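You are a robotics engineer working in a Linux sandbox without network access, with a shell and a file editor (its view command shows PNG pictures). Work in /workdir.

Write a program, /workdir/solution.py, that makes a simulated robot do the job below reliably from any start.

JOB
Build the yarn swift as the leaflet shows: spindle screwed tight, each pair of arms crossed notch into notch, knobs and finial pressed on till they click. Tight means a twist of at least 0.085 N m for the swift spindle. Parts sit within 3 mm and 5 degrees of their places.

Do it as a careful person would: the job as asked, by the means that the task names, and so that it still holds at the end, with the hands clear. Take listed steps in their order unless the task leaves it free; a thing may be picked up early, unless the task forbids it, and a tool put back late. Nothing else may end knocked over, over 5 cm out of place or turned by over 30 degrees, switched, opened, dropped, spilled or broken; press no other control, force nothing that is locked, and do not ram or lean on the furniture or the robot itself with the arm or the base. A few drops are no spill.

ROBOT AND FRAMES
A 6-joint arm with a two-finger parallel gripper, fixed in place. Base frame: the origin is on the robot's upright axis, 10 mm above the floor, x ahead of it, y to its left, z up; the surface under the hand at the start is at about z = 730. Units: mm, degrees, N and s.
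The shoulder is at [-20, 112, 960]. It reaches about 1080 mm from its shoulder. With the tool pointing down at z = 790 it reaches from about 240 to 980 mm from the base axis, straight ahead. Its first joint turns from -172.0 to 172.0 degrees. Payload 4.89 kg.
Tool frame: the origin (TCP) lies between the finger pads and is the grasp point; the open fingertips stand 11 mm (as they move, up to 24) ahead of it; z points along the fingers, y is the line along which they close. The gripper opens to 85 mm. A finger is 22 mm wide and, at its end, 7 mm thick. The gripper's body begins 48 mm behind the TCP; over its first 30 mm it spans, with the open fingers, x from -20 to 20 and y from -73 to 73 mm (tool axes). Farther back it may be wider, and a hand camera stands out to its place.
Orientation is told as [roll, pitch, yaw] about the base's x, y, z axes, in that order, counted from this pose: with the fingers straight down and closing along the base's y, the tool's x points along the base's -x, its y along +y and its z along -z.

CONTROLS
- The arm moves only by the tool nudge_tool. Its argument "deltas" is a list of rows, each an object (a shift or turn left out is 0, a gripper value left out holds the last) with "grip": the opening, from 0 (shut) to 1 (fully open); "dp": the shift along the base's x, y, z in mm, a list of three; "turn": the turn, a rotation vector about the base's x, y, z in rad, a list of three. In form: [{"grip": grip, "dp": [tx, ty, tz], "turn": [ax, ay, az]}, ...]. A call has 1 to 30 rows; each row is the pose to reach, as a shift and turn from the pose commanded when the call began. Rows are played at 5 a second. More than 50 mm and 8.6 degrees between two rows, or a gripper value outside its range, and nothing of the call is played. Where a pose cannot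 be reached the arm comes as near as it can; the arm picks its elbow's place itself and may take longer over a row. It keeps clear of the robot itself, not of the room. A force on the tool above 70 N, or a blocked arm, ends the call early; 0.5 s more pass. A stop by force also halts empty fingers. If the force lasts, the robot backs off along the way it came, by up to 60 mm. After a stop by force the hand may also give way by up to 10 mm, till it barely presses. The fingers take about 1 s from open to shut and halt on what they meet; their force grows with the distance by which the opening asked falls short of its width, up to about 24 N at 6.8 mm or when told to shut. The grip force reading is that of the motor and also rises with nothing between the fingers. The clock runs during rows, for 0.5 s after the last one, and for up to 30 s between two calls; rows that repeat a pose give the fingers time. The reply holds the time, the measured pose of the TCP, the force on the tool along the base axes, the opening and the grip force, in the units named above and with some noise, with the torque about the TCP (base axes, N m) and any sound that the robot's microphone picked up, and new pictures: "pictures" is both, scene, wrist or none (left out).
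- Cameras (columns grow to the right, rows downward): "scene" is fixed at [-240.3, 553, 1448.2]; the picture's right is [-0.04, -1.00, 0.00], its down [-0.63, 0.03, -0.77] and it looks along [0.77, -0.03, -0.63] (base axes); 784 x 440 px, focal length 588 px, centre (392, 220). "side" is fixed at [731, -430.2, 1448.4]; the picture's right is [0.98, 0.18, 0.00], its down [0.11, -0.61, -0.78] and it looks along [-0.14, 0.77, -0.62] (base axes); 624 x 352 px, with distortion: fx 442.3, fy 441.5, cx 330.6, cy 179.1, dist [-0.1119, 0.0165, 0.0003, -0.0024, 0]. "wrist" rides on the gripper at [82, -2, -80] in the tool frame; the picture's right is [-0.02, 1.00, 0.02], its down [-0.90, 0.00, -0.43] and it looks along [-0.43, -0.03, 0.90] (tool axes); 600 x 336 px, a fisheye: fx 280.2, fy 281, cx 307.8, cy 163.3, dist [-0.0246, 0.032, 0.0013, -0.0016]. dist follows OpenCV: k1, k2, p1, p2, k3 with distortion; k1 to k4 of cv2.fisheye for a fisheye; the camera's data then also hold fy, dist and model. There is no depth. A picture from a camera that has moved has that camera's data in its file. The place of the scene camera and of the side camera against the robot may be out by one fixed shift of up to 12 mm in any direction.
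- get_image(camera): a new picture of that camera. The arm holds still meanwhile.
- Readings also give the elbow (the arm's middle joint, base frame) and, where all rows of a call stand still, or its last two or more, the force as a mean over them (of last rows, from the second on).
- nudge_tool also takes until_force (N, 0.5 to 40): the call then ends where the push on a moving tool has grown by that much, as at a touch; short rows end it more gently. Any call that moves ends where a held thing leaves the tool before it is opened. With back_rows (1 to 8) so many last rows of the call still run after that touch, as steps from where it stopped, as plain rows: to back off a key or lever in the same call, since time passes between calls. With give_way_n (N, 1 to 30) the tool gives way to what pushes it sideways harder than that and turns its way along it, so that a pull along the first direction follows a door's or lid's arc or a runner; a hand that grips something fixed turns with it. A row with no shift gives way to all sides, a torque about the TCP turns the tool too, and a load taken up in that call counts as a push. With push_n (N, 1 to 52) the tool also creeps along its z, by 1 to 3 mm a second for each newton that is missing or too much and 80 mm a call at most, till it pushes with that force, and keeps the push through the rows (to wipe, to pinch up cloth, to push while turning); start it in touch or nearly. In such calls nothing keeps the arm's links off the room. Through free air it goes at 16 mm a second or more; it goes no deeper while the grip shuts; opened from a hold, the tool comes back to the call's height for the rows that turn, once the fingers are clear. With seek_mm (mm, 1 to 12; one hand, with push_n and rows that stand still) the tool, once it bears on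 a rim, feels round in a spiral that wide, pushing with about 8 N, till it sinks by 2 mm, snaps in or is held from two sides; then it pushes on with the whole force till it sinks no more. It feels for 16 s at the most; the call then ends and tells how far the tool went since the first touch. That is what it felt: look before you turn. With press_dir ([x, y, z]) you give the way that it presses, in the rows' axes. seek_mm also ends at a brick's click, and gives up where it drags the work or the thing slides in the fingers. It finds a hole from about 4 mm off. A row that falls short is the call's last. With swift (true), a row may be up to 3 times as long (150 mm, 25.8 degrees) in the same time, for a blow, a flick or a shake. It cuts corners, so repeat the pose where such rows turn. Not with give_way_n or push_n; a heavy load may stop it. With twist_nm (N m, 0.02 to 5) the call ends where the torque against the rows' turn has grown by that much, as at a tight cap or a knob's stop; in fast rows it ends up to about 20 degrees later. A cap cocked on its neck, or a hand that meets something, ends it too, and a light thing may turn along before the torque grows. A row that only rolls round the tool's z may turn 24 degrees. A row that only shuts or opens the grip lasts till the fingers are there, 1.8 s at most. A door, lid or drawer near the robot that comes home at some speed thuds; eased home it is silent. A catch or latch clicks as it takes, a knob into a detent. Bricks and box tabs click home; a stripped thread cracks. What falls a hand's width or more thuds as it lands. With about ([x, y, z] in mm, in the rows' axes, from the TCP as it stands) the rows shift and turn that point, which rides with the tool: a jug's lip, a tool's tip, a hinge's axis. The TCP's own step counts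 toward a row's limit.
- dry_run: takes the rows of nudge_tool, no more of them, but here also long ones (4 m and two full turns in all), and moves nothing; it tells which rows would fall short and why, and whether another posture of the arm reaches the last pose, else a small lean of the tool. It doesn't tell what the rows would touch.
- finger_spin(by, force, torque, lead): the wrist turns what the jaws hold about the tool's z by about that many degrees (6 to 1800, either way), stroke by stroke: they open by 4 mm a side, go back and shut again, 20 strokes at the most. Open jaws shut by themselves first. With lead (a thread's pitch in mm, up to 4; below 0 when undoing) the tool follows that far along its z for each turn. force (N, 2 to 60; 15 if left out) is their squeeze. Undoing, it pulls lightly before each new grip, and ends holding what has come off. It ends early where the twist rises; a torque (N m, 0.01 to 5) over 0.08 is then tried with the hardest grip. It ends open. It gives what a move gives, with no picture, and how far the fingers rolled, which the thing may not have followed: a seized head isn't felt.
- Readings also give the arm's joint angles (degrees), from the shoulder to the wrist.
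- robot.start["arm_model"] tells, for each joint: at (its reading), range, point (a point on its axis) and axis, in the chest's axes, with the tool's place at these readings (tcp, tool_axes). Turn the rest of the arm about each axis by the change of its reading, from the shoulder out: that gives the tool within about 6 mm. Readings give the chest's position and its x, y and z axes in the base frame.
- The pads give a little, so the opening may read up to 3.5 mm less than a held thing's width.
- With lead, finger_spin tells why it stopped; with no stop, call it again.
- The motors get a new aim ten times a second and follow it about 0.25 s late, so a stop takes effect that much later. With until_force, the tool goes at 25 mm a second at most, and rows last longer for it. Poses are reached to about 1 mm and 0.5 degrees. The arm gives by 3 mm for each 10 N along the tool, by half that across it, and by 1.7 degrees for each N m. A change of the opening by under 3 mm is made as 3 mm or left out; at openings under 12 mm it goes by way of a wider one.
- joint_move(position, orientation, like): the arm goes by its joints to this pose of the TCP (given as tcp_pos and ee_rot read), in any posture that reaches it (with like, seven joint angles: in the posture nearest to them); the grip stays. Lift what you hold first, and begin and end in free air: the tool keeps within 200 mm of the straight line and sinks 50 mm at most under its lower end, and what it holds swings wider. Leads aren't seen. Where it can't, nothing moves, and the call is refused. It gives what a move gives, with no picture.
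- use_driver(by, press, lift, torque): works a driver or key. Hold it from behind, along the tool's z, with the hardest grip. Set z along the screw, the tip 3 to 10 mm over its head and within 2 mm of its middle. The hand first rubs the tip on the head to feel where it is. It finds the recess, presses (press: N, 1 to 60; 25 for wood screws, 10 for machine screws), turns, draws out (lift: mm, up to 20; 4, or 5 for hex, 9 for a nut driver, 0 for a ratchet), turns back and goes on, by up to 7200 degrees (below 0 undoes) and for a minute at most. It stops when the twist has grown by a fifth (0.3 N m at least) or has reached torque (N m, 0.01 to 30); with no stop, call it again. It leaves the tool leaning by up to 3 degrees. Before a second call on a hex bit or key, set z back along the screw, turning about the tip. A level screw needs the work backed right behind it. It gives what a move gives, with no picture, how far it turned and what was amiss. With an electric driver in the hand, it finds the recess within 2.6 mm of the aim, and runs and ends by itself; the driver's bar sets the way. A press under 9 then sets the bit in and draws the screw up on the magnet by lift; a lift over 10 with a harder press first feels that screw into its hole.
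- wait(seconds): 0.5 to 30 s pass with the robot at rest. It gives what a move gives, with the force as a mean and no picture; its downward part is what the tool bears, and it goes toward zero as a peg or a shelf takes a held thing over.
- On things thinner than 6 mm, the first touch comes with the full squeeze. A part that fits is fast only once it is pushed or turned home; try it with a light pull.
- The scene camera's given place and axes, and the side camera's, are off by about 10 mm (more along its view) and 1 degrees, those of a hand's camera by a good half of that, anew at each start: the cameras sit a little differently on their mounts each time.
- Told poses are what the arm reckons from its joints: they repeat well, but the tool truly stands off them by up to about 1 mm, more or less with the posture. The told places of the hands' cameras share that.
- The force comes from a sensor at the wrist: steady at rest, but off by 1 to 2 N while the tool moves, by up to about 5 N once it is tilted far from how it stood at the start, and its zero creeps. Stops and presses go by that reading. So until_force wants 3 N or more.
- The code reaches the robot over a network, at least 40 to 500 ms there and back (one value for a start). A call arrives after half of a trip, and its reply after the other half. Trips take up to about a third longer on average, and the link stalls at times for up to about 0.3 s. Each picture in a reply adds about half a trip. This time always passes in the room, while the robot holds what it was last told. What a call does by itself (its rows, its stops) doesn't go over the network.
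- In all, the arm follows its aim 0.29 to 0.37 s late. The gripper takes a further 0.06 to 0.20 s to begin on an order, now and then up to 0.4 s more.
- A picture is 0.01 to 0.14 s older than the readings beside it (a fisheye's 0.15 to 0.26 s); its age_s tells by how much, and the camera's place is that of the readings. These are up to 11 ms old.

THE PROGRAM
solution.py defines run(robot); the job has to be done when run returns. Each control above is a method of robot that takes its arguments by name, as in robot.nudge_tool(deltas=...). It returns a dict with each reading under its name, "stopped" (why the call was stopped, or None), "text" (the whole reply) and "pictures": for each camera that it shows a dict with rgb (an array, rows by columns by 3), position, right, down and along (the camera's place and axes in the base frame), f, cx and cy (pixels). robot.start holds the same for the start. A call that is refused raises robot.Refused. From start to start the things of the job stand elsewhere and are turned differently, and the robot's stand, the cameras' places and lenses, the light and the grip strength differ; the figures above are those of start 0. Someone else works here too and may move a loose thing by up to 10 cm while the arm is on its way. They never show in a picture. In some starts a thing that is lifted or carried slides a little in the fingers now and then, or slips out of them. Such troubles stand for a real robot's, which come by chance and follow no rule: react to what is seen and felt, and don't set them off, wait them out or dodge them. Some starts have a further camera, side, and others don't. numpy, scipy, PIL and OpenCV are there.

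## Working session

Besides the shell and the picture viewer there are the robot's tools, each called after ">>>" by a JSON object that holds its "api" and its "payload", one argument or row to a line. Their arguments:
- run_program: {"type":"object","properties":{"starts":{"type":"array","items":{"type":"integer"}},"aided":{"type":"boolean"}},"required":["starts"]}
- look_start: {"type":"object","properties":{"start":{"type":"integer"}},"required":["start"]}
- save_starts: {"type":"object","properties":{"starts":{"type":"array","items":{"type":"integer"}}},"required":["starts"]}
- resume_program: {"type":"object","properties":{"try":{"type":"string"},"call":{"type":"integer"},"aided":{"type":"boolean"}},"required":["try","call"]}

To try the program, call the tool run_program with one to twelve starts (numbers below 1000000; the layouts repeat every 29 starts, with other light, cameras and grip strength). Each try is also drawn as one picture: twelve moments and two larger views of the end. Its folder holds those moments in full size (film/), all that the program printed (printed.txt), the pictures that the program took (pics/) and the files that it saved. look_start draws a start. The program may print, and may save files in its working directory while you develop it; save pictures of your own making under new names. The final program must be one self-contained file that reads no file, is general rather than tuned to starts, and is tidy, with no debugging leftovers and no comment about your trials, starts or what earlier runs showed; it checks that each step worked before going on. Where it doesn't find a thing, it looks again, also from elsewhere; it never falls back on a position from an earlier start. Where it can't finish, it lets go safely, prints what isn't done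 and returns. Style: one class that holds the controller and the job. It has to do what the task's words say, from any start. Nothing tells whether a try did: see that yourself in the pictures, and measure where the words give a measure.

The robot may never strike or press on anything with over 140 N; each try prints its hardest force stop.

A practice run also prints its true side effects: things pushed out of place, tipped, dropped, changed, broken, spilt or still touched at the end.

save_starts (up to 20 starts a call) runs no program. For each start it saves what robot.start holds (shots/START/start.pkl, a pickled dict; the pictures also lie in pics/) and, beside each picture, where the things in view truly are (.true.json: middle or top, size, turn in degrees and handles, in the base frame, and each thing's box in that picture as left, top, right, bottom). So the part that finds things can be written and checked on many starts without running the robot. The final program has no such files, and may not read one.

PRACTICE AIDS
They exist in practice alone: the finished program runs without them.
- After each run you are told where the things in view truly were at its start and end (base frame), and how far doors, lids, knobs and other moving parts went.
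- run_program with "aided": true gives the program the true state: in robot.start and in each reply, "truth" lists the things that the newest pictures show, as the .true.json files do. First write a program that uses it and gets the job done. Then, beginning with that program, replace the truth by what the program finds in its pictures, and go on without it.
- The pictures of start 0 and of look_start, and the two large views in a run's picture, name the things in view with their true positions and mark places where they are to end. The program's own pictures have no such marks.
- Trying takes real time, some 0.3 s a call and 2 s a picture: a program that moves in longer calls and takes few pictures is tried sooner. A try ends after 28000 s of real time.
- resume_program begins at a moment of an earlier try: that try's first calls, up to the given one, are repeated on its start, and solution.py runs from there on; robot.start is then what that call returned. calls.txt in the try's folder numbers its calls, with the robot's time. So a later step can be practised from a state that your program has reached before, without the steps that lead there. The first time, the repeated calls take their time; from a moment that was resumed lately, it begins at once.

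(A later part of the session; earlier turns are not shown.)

```bash
cd /workdir && ls && cat mk.py debug.py exp.py
```

```text
base.py
debug.py
dev.py
exp.py
fitdev.py
geo.py
mk.py
mont.py
pics
runs
shots
solution.py
src
start0
t1.py
t2.py
t3.py
t4.py
t5.py
t6.py
v
import glob,sys,re,pickle
src=''.join(open(f).read() for f in sorted(glob.glob('/workdir/src/[a-z]_*.py')))
if sys.argv[1:2]==['final']:
    src=re.sub(r'(?m)^ *self\.log\(.*\n','',src)
else:
    src+=open('/workdir/debug.py').read()
    if len(sys.argv)>2:
        call=int(sys.argv[2]); src+='RESUME=%r\nRESUME_CALL=%d\n'%(pickle.load(open(f'/workdir/runs/{sys.argv[1]}/log.pkl','rb'))[1][call],call)
    else: src+='RESUME=None\n'
open('/workdir/solution.py','w').write(src); compile(src,'solution.py','exec'); print(src.count('\n'),'lines')


# ---- development only ----
import pickle, time, traceback, sys
np.set_printoptions(suppress=True, precision=2, linewidth=200)
def _log(self, *a):
    print('[%d %.0f]' % (self.calls, self.now), *[np.round(v, 2) if isinstance(v, (float, np.ndarray, np.floating)) else v for v in a])
YarnSwift.log = _log; YarnSwift.calls = 0; YarnSwift.now = 0
class _Spy:
    def __init__(s, r): s.r = r; s.start = r.start; s.Refused = r.Refused; s.truth = None
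    def __getattr__(s, n):
        def f(**k):
            o = getattr(s.r, n)(**k); YarnSwift.calls += 1; YarnSwift.now = o.get('time', YarnSwift.now)
            if o.get('heard') or (o['stopped'] and 'as was asked' not in o['stopped']): print('[%d] !!' % YarnSwift.calls, n, o.get('heard'), o['stopped'], o.get('tcp_pos'), o.get('width'))
            if o.get('truth'): s.truth = o['truth']
            return o
        return f
def _wrap(name, before=None, after=None):
    f = getattr(YarnSwift, name)
    def g(self, *a, **k):
        if before: before(self, *a)
        r = f(self, *a, **k)
        if after: after(self, r, *a)
        return r
    setattr(YarnSwift, name, g)
_LOG = []; _STATES = {}
def _state(self): return pickle.dumps({k: v for k, v in vars(self).items() if k not in ('robot', 'view', 'names')})
def _snapped(self, v):
    c = dict(v.lens); c.pop('rgb')
    _LOG.append(dict(c=c, call=self.calls, truth=self.robot.truth, state=_state(self)))
def _begin(self, step):
    _STATES[self.calls] = _state(self); self.log('=== STEP', STEPS.index(step), step.label, 'cpu', round(time.process_time()))
def _desc(t): return '%s(%d,%d,%.1f)%.2f' % (t.kind[:3], *middle(t), getattr(t, 'score', 0))
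_wrap('snap', after=_snapped); _wrap('build', before=_begin)
_wrap('explore', after=lambda s, r: s.log('scale %.4f' % s.scale, s.table, s.mount.p, np.degrees(twist_of(s.mount.R)), 'missing', [k for k in RESTS if s.missing(k)], 'foot', s.foot().p, round(apart(s.foot().p, LINKS.base))))
_wrap('pick', before=lambda s, p: s.log('pick', _desc(p.thing), 'lean', round(lean(p.hover)), 'grasp', p.grasp.p, 'gap', (p.opening - p.grasp.width) / 2))
_wrap('hunt', before=lambda s, k: s.log('HUNT', k))
_wrap('look_closer', before=lambda s, d: any(map(s.missing, RESTS)) and s.log('closer', [k for k in RESTS if s.missing(k)], [_desc(t) for t in d if s.missing(t.kind)][:4]))
def _upd0(s, *a): s._names = {t.name: t for t in s.things}
def _upd1(s, r, *a):
    now = {t.name: t for t in s.things}; old = vars(s).pop('_names', now)
    gone = [_desc(t) for n, t in old.items() if n not in now]; new = [_desc(t) for n, t in now.items() if n not in old or np.linalg.norm(middle(t) - middle(old[n])) > 2.5]
    if gone or new: s.log('UPDATE gone', gone, 'new', new)
_wrap('update', _upd0, _upd1)
def run(robot):
    y = YarnSwift(_Spy(robot))
    try:
        if RESUME:
            vars(y).update(pickle.loads(RESUME)); y.names = itertools.count(10 ** 6); YarnSwift.calls = RESUME_CALL
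            for t in y.things: t.step = t.step and STEPS[STEPS.index(t.step)]
            y.snap(); y.explore = lambda: None; y.choose_cross_yaw = lambda: y.cross_yaw
            done = [t.step for t in y.things]; b = y.build; y.build = lambda s: s in done or b(s)
        y.run()
    except Exception:
        traceback.print_exc(file=sys.stdout)
    pickle.dump((_LOG, _STATES), open('log.pkl', 'wb'))


def _press(y, q, limit, dirn=0.0, step=1.2, stop=True):
    st = [s for s in STEPS if s.kind == 'knob' and s.quarter == q][0]
    y.review(y.seat(st), 190); seat = y.seat(st)
    top = world(seat, [0, 0, 21]); out = unit((top - y.foot().p) * [1, 1, 0])
    yaw = heading(out); yaw = bearing(top) + wrap(yaw + 90 - bearing(top), 180)
    R = tool_axes(yaw); tool = pose(top - R @ [0, 0, 24.1], R)
    y.travel(shifted(tool, 25 * UP), 0.0); y.glide(shifted(tool, 4 * UP), 5); f0 = y.force.copy(); rec = []
    for k in range(40):
        y.sounds = ''; y.glide(shifted(y.aim, -step * UP + (out * dirn * step if y.force[2] - f0[2] > 2 else 0)))
        rec.append('%.1f:%.0f/%.0f%s' % (tool.p[2] - y.tool.p[2], y.force[2] - f0[2], (y.force - f0) @ out, y.sounds.strip()))
        if y.force[2] - f0[2] > limit or stop and 'snap' in y.sounds: break
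    print('q', q, *rec); y.snap()
    print([(t['name'].split()[-1][:3], t['tilt'], t['foot_top_z']) for t in y.robot.truth if t['name'].split()[-1] in ('arm', 'stave', 'foot', 'sleeve')])
    y.glide(shifted(tool, 3 * UP), 2); y.glide(shifted(tool, 25 * UP))
def _exp(y):
    for q in (0, 0, 2, 1, 3, 3): _press(y, q, 26)
YarnSwift.run = _exp
```

```bash
cd /workdir && cat src/a_head.py src/b_shapes.py src/c_kin.py
```

```text
"""Builds the yarn swift from the parts that lie on the table.

Lengths are in mm, forces in N, and angles in degrees unless they belong to a rotation vector.
"""
import itertools
from functools import lru_cache, partial
from types import SimpleNamespace as Record

import cv2
import numpy as np
from scipy import fft, ndimage
from scipy.spatial.transform import Rotation

X, Y, UP = np.eye(3)
TOOL_DOWN = np.diag([-1.0, 1.0, -1.0])

# Round parts at scale 1, as (radius, height) from the underside round to the top.
PROFILES = {
    "foot": [(0, 0), (79.6, 0), (79.6, 21), (58, 32), (4, 33), (4, 45.5), (3, 46.7), (0, 46.7)],
    "spindle": [(0, 15), (4.2, 15), (4.2, 0), (18.6, 0), (18.6, 14), (15.6, 14), (15.6, 30),
                (6.9, 30), (6.9, 195.5), (4.2, 200.4), (0, 200.4)],
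    "ring": [(7.6, 0), (24.9, 0), (24.9, 8), (7.6, 8)],
    "collar": [(7.6, 0), (16.9, 0), (16.9, 12), (7.6, 12)],
    "sleeve": [(7.7, 0), (13.4, 0), (13.4, 100), (7.7, 100)],
    "stave": [(0, 0), (2.5, 0), (4.4, 4), (4.4, 15), (7.4, 15), (7.4, 115), (4.4, 115),
              (4.4, 140), (2.2, 145.3), (0, 145.3)],
    "knob": [(0, 14), (5, 14), (5, 0), (9.3, 0), (9.3, 16), (5, 21), (0, 21)],
    "finial": [(0, 14), (7, 14), (7, 0), (14, 0), (14, 21), (3, 38), (0, 38)],
}
ARM = Record(half=139.6, side=13.9, high=18.0, notch=15.0, bore=7.7, hole=5.0, reach=121.8)
RACK = Record(half=114.6, side=25.0, high=19.8, pitch=60.0, floor=4.7)
LEAFLET = Record(half=222.0, side=158.0, high=1.0, lean=60.0)
BOXES = {"arm": ARM, "rack": RACK, "leaflet": LEAFLET}

# The ways a thing can rest on the table, as a turn from its upright pose; the usual ones first.
RESTS = {
    "foot": [(X, 0)],
    "rack": [(X, 0)],
    "arm": [(X, 0), (X, 180), (X, 90)],
    "spindle": [(Y, 93.8), (X, 0)],
    "sleeve": [(X, 0), (Y, 90)],
    "stave": [(Y, 90)],
    "ring": [(X, 0)],
    "collar": [(X, 0)],
    "knob": [(X, 0), (Y, 90), (X, 180)],
    "finial": [(Y, 90), (X, 0)],
}
COUNTS = {kind: 4 if kind in ("arm", "stave", "knob") else 1 for kind in RESTS}

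# Round parts: the width that is held, and the fingertips' height on it as it stands and as it lies.
HOLDS = {"spindle": (13.8, 160, 50), "ring": (49.4, 1.6, 1.6), "collar": (34, 1.6, 1.6),
         "sleeve": (26.4, 81, 42), "stave": (14.8, 90, 62), "knob": (18.6, 2.2, 2.2), "finial": (28, 2, 2)}

# The leaflet's steps. A part's underside ends at the height "seat" over the table, after it has
# gone over or into something at the height "entry"; "quarter" counts the ends of the cross.
STEPS = [Record(kind=kind, seat=seat, entry=entry, quarter=quarter, label=label)
         for kind, seat, entry, quarters, label in (
             ("spindle", 35.2, 46.7, [0], "spindle screwed tight"),
             ("ring", 65.2, 235.6, [0], "bearing ring"),
             ("arm", 73.2, 235.6, [0, 1], "lower arm"),
             ("sleeve", 91.2, 235.6, [0], "sleeve"),
             ("stave", 76.2, 91.2, [0, 2, 1, 3], "stave"),
             ("arm", 191.2, 235.6, [0, 1], "upper arm"),
             ("knob", 209.9, 221.5, [0, 2, 1, 3], "knob pressed on"),
             ("collar", 209.2, 235.6, [0], "collar"),
             ("finial", 223.0, 235.6, [0], "finial pressed on"))
         for quarter in quarters]
THREAD = Record(length=8.0, lead=1.25, torque=0.125)

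# How far a fit may stray from its first guess: three shifts and three turns.
FLAT = (20, 20, 0.5, 0.2, 0.2, 20)
LOOSE = (20, 20, 8, 10, 10, 20)
SEATED = (1, 1, 0.5, 1, 1, 5)

# Brightness and two colour differences from red, green and blue.
OPPONENT = np.array([[1 / 3, 1.7, 0.7], [1 / 3, -1.7, 0.7], [1 / 3, 0, -1.4]], np.float32)
# A part's tint: the first of two colour channels exceeds the second by at least this factor.
TINTS = {"knob": (0, 1, 1.7), "collar": (2, 0, 1.0), "ring": (0, 2, 1.5), "finial": (0, 2, 1.5),
         "sleeve": (0, 2, 1.3), "stave": (0, 2, 1.3)}

# The arm: where its first joint stands, and the lengths of its links.
LINKS = Record(base=np.array([60.0, 0.0, 960.0]), upper=425.0, fore=392.0,
               aside=134.0, wrist=100.0, hand=242.0)
FULL_OPENING = 85.0
PLAN_STEP = 2.0
TABLE_HEIGHT = 740.0
GIVE = 0.3
CRUISE = 120.0
TRAVEL_MARGIN = 18.0
RELEASE = 12.0
NOTHING = np.inf, None
Setback = RuntimeError


def unit(v):
    return v / np.maximum(np.linalg.norm(v, axis=-1, keepdims=True), 1e-9)


def cross(a, b):
    return np.array([a[1] * b[2] - a[2] * b[1], a[2] * b[0] - a[0] * b[2], a[0] * b[1] - a[1] * b[0]])


def turn(axis, degrees):
    return cv2.Rodrigues(np.asarray(axis, float) * np.radians(degrees))[0]


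def twist(vector):
    return cv2.Rodrigues(np.array(vector, float))[0]


def twist_of(matrix):
    return Rotation.from_matrix(matrix).as_rotvec()


def swing(a, b):
    """The smallest rotation that takes the direction a to the direction b."""
    axis = cross(a, b)
    return twist(unit(axis) * np.arctan2(np.linalg.norm(axis), a @ b))


def angle(a, b):
    return np.degrees(np.arctan2(np.linalg.norm(cross(a, b)), a @ b))


def heading(v):
    return np.degrees(np.arctan2(v[1], v[0]))


def wrap(degrees, period=360.0):
    return (degrees + period / 2) % period - period / 2


def apart(a, b):
    return np.linalg.norm((np.asarray(a)[..., :2] - np.asarray(b)[..., :2]), axis=-1)


def pose(p, R):
    return Record(p=np.array(p, float), R=R)


def compose(a, b):
    return pose(a.p + a.R @ b.p, a.R @ b.R)


def inverse(a):
    return pose(-a.R.T @ a.p, a.R.T)


def moved(thing, to):
    """A copy of a thing, or of a pose, at another pose."""
    return Record(**{**vars(thing), "p": to.p, "R": to.R})


def shifted(thing, step):
    return moved(thing, pose(thing.p + step, thing.R))


def spun(thing, rotation, pivot):
    return moved(thing, pose(pivot + rotation @ (thing.p - pivot), rotation @ thing.R))


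def world(thing, points):
    return thing.p + thing.scale * np.asarray(points) @ thing.R.T


def local(thing, points):
    return (points - thing.p) @ thing.R / thing.scale


def middle(thing):
    return world(thing, bounds(thing.kind).mean(0))


def extent(thing):
    """The radius of a ball round the thing."""
    return thing.scale * np.linalg.norm(np.ptp(bounds(thing.kind), axis=0)) / 2


def holes(arm):
    return world(arm, [[way * ARM.reach, 0, ARM.high / 2] for way in (1, -1)])


def upright(thing):
    return abs(thing.R[2, 2]) > 0.9


def merit(thing):
    return thing.score


def certain(thing):
    return thing.shown > 30 and thing.score > (0.33 if thing.kind == "spindle" else 0.45)


def refuted(thing):
    return thing.shown > 40 and thing.score < (0.22 if thing.kind == "spindle" else 0.33)


def lowest(thing):
    return world(thing, creases(thing.kind)[0])[:, 2].min()


@lru_cache(None)
def bounds(kind):
    if kind in PROFILES:
        radius, high = np.max(PROFILES[kind], axis=0)
        return np.array([[-radius, -radius, 0], [radius, radius, high]], float)
    box = BOXES[kind]
    return np.array([[-box.half, -box.side, 0], [box.half, box.side, box.high]])


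@lru_cache(None)
def section(kind):
    """Signed distance to a round part's profile, four cells to the mm, with 4 mm of border."""
    radius, _, high = bounds(kind)[1]
    solid = np.zeros((int(4 * high) + 33, int(4 * radius) + 17), np.uint8)
    cv2.fillPoly(solid, [np.round(4 * (np.array(PROFILES[kind]) + [0, 4])).astype(np.int32)], 1)
    return (ndimage.distance_transform_edt(1 - solid) - ndimage.distance_transform_edt(solid)) / 4


def box_gap(cloud, boxes):
    """How near a cloud, which is a row each of x, y and z, comes to some boxes; up to 30 mm."""
    boxes = np.float32(boxes).reshape(-1, 2, 3, 1)
    low, high = boxes[:, 0], boxes[:, 1]
    cloud = cloud.compress(((cloud > low.min(0) - 30) & (cloud < high.max(0) + 30)).all(0), 1)
    over = np.maximum(low - cloud, cloud - high)
    gaps = np.sqrt((np.maximum(over, 0) ** 2).sum(1)) + np.minimum(over.max(1), 0)
    return float(gaps.min(initial=30))


def cloud_of(things):
    return np.float32(np.vstack([np.zeros((0, 3))] + [world(t, skin(t.kind)) for t in things])).T.copy()


def seen_from(frame, cloud):
    return np.float32(frame.R.T) @ (cloud - np.float32(frame.p)[:, None])


def gap_to(thing, cloud):
    return box_gap(seen_from(thing, cloud), thing.scale * bounds(thing.kind))


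def inside(kind, points, depth):
    """Which points, given in the part's own frame, lie that deep in its material."""
    x, y, z = np.abs(points[..., 0]), points[..., 1], points[..., 2]
    if kind in PROFILES:
        field = section(kind)
        rows = np.clip(4 * z + 16.5, 0, field.shape[0] - 1).astype(int)
        cols = np.minimum(4 * np.hypot(x, y) + 0.5, field.shape[1] - 1).astype(int)
        return field[rows, cols] < -depth
    half, side, high = bounds(kind)[1] - depth
    solid = (x < half) & (np.abs(y) < side) & (z < high) & (z > depth)
    if kind == "arm":
        solid &= (x > ARM.notch + depth) | (z < ARM.high / 2 - depth)
        solid &= np.hypot(x, y) > ARM.bore + depth
        solid &= np.hypot(x - ARM.reach, y) > ARM.hole + depth
    return solid


@lru_cache(None)
def creases(kind):
    """Points on a part's sharp edges, with the edge's direction and its two faces' normals."""
    found = []

    def circle(centre, radius, first, second):
        around = np.linspace(0, 2 * np.pi, int(12 + 1.2 * radius), endpoint=False)
        out = np.c_[np.cos(around), np.sin(around), 0 * around]
        found.append([centre + radius * out, np.cross(UP, out),
                      first[0] * out + first[1] * UP, second[0] * out + second[1] * UP])

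    def line(a, b, first, second):
        count = 3 + int(np.linalg.norm(b - a) / 7)
        points = a + np.outer((np.arange(count) + 0.5) / count, b - a)
        found.append([points] + [np.tile(v, (count, 1)) for v in (unit(b - a), first, second)])

    def corners(polygon):
        polygon = np.array(polygon, float)
        ahead = np.roll(polygon, -1, axis=0)
        normals = unit(ahead - polygon)[:, ::-1] * [1, -1]
        return zip(polygon, ahead, np.roll(normals, 1, axis=0), normals)

    if kind in PROFILES:
        for (radius, high), _, before, after in corners(PROFILES[kind]):
            if radius > 0:
                circle(high * UP, radius, before, after)
        return np.concatenate(found, axis=1)
    half, side, high = bounds(kind)[1]
    polygon = [(-half, high), (-half, 0), (half, 0), (half, high)]
    if kind == "arm":
        polygon += [(ARM.notch, high), (ARM.notch, high / 2),
                    (-ARM.notch, high / 2), (-ARM.notch, high)]
        for x, radius, top in ((0, ARM.bore, high / 2), (ARM.reach, ARM.hole, high),
                               (-ARM.reach, ARM.hole, high)):
            circle(x * X, radius, (-1, 0), (0, -1))
            circle(x * X + top * UP, radius, (-1, 0), (0, 1))
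    for corner in corners(polygon):
        a, b, before, after = (v[0] * X + v[1] * UP for v in corner)
        line(a - side * Y, a + side * Y, before, after)
        for way in (Y, -Y):
            line(a + side * way, b + side * way, after, way)
    return np.concatenate(found, axis=1)


def contour(kind, eye):
    """Edges that face an eye in the part's frame: points, directions, and outward normals.

    The normal is zero where the part lies on both sides of the edge.
    """
    points, along, first, second = creases(kind)
    sight = unit(eye - points)
    a, b = (first * sight).sum(1), (second * sight).sum(1)
    rim = a * b < 0
    fold = (np.minimum(a, b) > 0.2) & ((first * second).sum(1) < 0.5)
    keep = rim | fold
    found = [[points[keep], along[keep], (unit(first + second) * rim[:, None])[keep]]]
    profile = np.array(PROFILES.get(kind, []), float)
    for (r0, h0), (r1, h1) in zip(profile[:-1], profile[1:]):
        if h1 <= h0:
            continue
        cosine = (r0 + (r1 - r0) * (eye[2] - h0) / (h1 - h0)) / max(np.hypot(*eye[:2]), 1e-6)
        if abs(cosine) >= 1:
            continue
        count = 1 + int(min((h1 - h0) / 1.7, 8 + (h1 - h0) / 8))
        share = (np.arange(count) + 0.5) / count
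        for way in (1, -1):
            around = np.arctan2(eye[1], eye[0]) + way * np.arccos(cosine)
            out = np.array([np.cos(around), np.sin(around), 0])
            run = (r1 - r0) * out + (h1 - h0) * UP
            found.append([r0 * out + h0 * UP + np.outer(share, run), np.tile(unit(run), (count, 1)),
                          np.tile(unit((h1 - h0) * out - (r1 - r0) * UP), (count, 1))])
    return np.concatenate(found, axis=1)


def screened(kind, points, eye):
    """Which points the part hides from the eye, all in the part's frame."""
    low, high = bounds(kind)
    ray = eye - points + 1e-9
    a, b = (low - points) / ray, (high - points) / ray
    enter = np.maximum(np.minimum(a, b).max(1), 0)
    leave = np.minimum(np.maximum(a, b).min(1), 1)
    hit = enter < leave
    if hit.any():
        steps = enter[hit, None] + (leave - enter)[hit, None] * np.linspace(0.02, 0.98, 25) ** 1.5
        marched = points[hit, None] + steps[..., None] * ray[hit, None]
        hit[hit] = inside(kind, marched, 0.45).any(1)
    return hit


@lru_cache(None)
def skin(kind):
    """Points spread over a part's surface."""
    if kind in BOXES:
        low, high = bounds(kind)
        step = {"arm": 7, "rack": 10, "leaflet": 14}[kind]
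        axes = [np.linspace(a, b, int((b - a) / step) + 2) for a, b in zip(low, high)]
        points = np.stack(np.meshgrid(*axes), -1).reshape(-1, 3)
        outer = (np.abs(points) == high).any(1)
        return points[outer]
    rings = []
    profile = np.array(PROFILES[kind], float)
    step = 9 if kind == "foot" else 5
    for a, b in zip(profile[:-1], profile[1:]):
        for radius, high in np.linspace(a, b, int(np.linalg.norm(b - a) / 9) + 2):
            around = np.linspace(0, 2 * np.pi, int(2 * np.pi * radius / step) + 3, endpoint=False)
            rings.append(np.c_[radius * np.cos(around), radius * np.sin(around), high + 0 * around])
    return np.unique(np.concatenate(rings).round(2), axis=0)


def bearing(p):
    return heading(p - LINKS.base)


def polar(degrees, radius, z):
    """A point by its bearing and distance from the arm's first joint."""
    return np.append((LINKS.base + turn(UP, degrees) @ X * radius)[:2], z)


def tool_axes(yaw, pitch=0.0, roll=0.0):
    """The tool's axes; the camera trails the yaw, and a pitch over 0 swings it upward."""
    return turn(UP, yaw) @ turn(X, roll) @ turn(Y, pitch) @ TOOL_DOWN


def lean(tool):
    return angle(tool.R[:, 2], -UP)


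def posture(tool):
    """The arm's elbow-up posture for a tool pose; its slack is 0 at a limit and 1 well off them."""
    z = tool.R[:, 2]
    centre = tool.p - LINKS.hand * z
    radius = apart(centre, LINKS.base)
    pan = bearing(centre) - np.degrees(np.arcsin(min(LINKS.aside / radius, 1)))
    ahead, aside, _ = turn(UP, pan).T
    link = unit(cross(z, aside))
    knee = centre - LINKS.wrist * link
    wrist = knee - LINKS.aside * aside
    out, up = (wrist - LINKS.base) @ ahead, wrist[2] - LINKS.base[2]
    upper, fore = LINKS.upper, LINKS.fore
    cosine = (out ** 2 + up ** 2 - upper ** 2 - fore ** 2) / (2 * upper * fore)
    bend = np.arccos(np.clip(cosine, -1, 1))
    lift = np.arctan2(out, up) - np.arctan2(fore * np.sin(bend), upper + fore * cosine)
    elbow = LINKS.base + upper * (np.sin(lift) * ahead + np.cos(lift) * UP)
    roll = np.degrees(np.arctan2(link @ tool.R[:, 1], cross(link, z) @ tool.R[:, 1]))
    slack = min((radius - 270) / 60, (out - 150) / 60, (0.9 - abs(z @ aside)) / 0.15,
                (0.975 - cosine) / 0.1, (cosine + 0.8) / 0.1,
                (168 - abs(roll)) / 30, (165 - abs(pan)) / 10, 1)
    limbs = [(centre, knee - 25 * link, 58), (knee, wrist - 20 * aside, 62), (wrist, elbow, 62)]
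    return Record(pan=pan, roll=roll, slack=slack, limbs=limbs)


def strain(tool):
    """A cost for how awkward a tool pose is; infinite if the arm can't take it."""
    tilt = lean(tool)
    if tilt > 62:
        return np.inf
    arm = posture(tool)
    return 0.7 * (tilt / 45) ** 2 + 1 - arm.slack + abs(arm.roll) / 500 if arm.slack > 0 else np.inf


def station(tool):
    """A tool pose as bearing, radius, height, yaw and two leans, which blend into smooth paths."""
    arm, toward = posture(tool), bearing(tool.p)
    tilt = swing(-UP, tool.R[:, 2])
    yaw = heading((tilt.T @ tool.R @ TOOL_DOWN)[:, 0])
    yaw = arm.pan - arm.roll + wrap(yaw - arm.pan + arm.roll)
    leans = turn(UP, -toward) @ twist_of(tilt)
    return np.array([toward, apart(tool.p, LINKS.base), tool.p[2], yaw, *leans[:2]])


def span(a, b):
    """The way between two stations, in mm and in degrees."""
    change = b - a
    way = np.linalg.norm([np.radians(change[0]) * max(a[1], b[1]), change[1], change[2]])
    sweep = abs(change[0]) * max(np.linalg.norm(a[4:]), np.linalg.norm(b[4:]))
    return way, abs(change[3]) + sweep + np.degrees(np.linalg.norm(change[4:]))


def curve(a, b, step, degrees):
    """Tool poses from one station to another."""
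    way, rotation = span(a, b)
    for at in np.linspace(a, b, int(max(way / step, rotation / degrees)) + 2)[1:]:
        tilt = twist(turn(UP, at[0]) @ [at[4], at[5], 0])
        yield pose(polar(*at[:3]), tilt @ tool_axes(at[3]))


def straight(a, b, step):
    """Poses along the line from one pose to another."""
    rotation = twist_of(b.R @ a.R.T)
    count = int(max(np.linalg.norm(b.p - a.p) / step, np.degrees(np.linalg.norm(rotation)) / 4)) + 1
    shares = np.arange(1, count + 1) / count
    return [pose(a.p + share * (b.p - a.p), twist(share * rotation) @ a.R) for share in shares]


def fingertip(opening):
    """How far the fingertips stand ahead of the TCP."""
    return np.interp(opening, [0, 20, 40, 50, 60, 73, 85], [24.1, 24.1, 22.5, 21.1, 19.0, 15.6, 11.0])


@lru_cache(200)
def hand_boxes(opening):
    """Boxes in the tool's frame that cover the hand's half at y > 0; the finger comes first."""
    y, z = opening / 2, fingertip(opening)
    return np.array([
        [(-11, y, z - 38), (11, y + 7.5, z)],
        [(-9, y, z - 42), (9, y + 14, z - 8)],
        [(-15, y, z - 60), (15, y + 28, z - 36)],
        [(-19, min(y, 12), z - 80), (19, min(y + 48, 75), z - 50)],
        [(-20, -1, -100), (20, min(62 + y / 2.5, 75), -47)],
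        [(-53, -1, -125), (70, 28, -82)],
        [(60, -1, -118), (106, 22, -68)],
        [(-42, -1, -300), (42, 40, -98)],
    ], float)


@lru_cache(200)
def hand_corners(opening):
    corners = np.array([list(itertools.product(*box.T)) for box in hand_boxes(opening)])
    return np.stack([corners, corners * [1, -1, 1]], 1)


def hand_gap(tool, opening, cloud):
    cloud = seen_from(tool, cloud)
    cloud[1] = np.abs(cloud[1])
    return box_gap(cloud, hand_boxes(opening))


def twins(thing):
    """The poses in which a thing looks the same as in its own."""
    if thing.kind == "arm":
        return [thing, moved(thing, pose(thing.p, thing.R @ turn(UP, 180)))]
    level = thing.R @ turn(UP, heading(thing.R[2]))
    found = [moved(thing, pose(thing.p, level @ turn(UP, spin))) for spin in range(0, 360, 12)]
    if thing.kind == "sleeve":
        found += [spun(twin, turn(twin.R[:, 1], 180), middle(twin)) for twin in found]
    return found


def grasps(thing):
    """The ways to hold a thing: a cost, and the tool's pose in the thing's frame with the width."""
    size = thing.scale * np.ptp(bounds(thing.kind), axis=0)
    frame, slants, depths = pose(np.zeros(3), np.eye(3)), (0, 12, 24, 34, 44), [None]
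    if thing.kind == "arm":
        axes = max((turn(X, roll) for roll in (0, 90, 180, 270)), key=lambda q: thing.R[2] @ q[:, 2])
        _, width, high = np.abs(size @ axes)
        frame = pose((size[2] * UP - high * axes[:, 2]) / 2, axes)
        holds = itertools.product((34, -34, 50, -50, 68, -68, 85, -85), (2, high - 7.5))
    else:
        width, standing, lying = thing.scale * np.array(HOLDS[thing.kind])
        holds = [(0, standing)]
        if thing.R[2, 2] < 0.9:
            holds, slants, depths = [(0, lying)], (38, 46, 54, 72, 90, 110, 135), (12, 9, 6, 4)
        elif thing.kind == "spindle":
            slants = (0,)
    tips = np.array([[-11, 0, fingertip(width)], [11, 0, fingertip(width)]])
    for (along, low), slant, depth in itertools.product(holds, {*slants, *np.negative(slants)}, depths):
        axes, way = tool_axes(0, slant), -1 if slant > 0 else 1
        corners = tips @ axes.T
        beyond = depth or 11 + min(abs(slant), 30) / 8
        place = [along + way * (beyond - (way * corners[:, 0]).max()), 0, low - corners[:, 2].min()]
        grasp = compose(frame, pose(place, axes))
        grasp.width = width
        shallow = thing.kind == "arm" and low > 2
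        yield abs(along) / 80 + shallow + (((12 - depth) / 7) ** 2 if depth else abs(slant) / 40), grasp


def centred(held):
    """A thing in the tool's frame as the closing pads leave it: square to them and midway."""
    pad = np.array([0, 0, 12.0])
    axis = held.R[:, 0 if held.kind == "arm" else 2]
    pivot = middle(held) + axis * (axis @ (pad - middle(held)))
    held = spun(held, swing(axis, unit(axis * [1, 0, 1])), pivot)
    if held.kind == "arm":
        face = held.R[:, np.abs(held.R[1]).argmax()]
        held = spun(held, swing(face, np.sign(face[1]) * Y), pivot)
    return shifted(held, -pivot * Y)


def cheapest(options, judge):
    """The cheapest of (cost, option) pairs; judge gives an option's further cost and its outcome."""
    best = np.inf, None
    for cost, option in sorted(options, key=lambda pair: pair[0]):
        if cost >= best[0] - 0.05:
            break
        further, outcome = judge(option)
        if cost + further < best[0]:
            best = cost + further, outcome
    return best


def project(view, points):
    """Pixels of points in a fisheye picture."""
    q = (points - view.p) @ view.R
    off = np.hypot(q[..., 0], q[..., 1]) + 1e-9
    theta = np.arctan2(off, q[..., 2])
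    square = np.minimum(theta, 1.3) ** 2
    k, lens = view.lens["dist"], view.lens
    stretch = theta * (1 + square * (k[0] + square * (k[1] + square * (k[2] + square * k[3])))) / off
    return np.stack([lens["cx"] + lens["f"] * stretch * q[..., 0],
                     lens["cy"] + lens["fy"] * stretch * q[..., 1]], -1)


def sample(image, pixels):
    flat = pixels.ndim == 2
    values = cv2.remap(image, np.float32(pixels[None] if flat else pixels), None, cv2.INTER_LINEAR)
    return values[0] if flat else values
```

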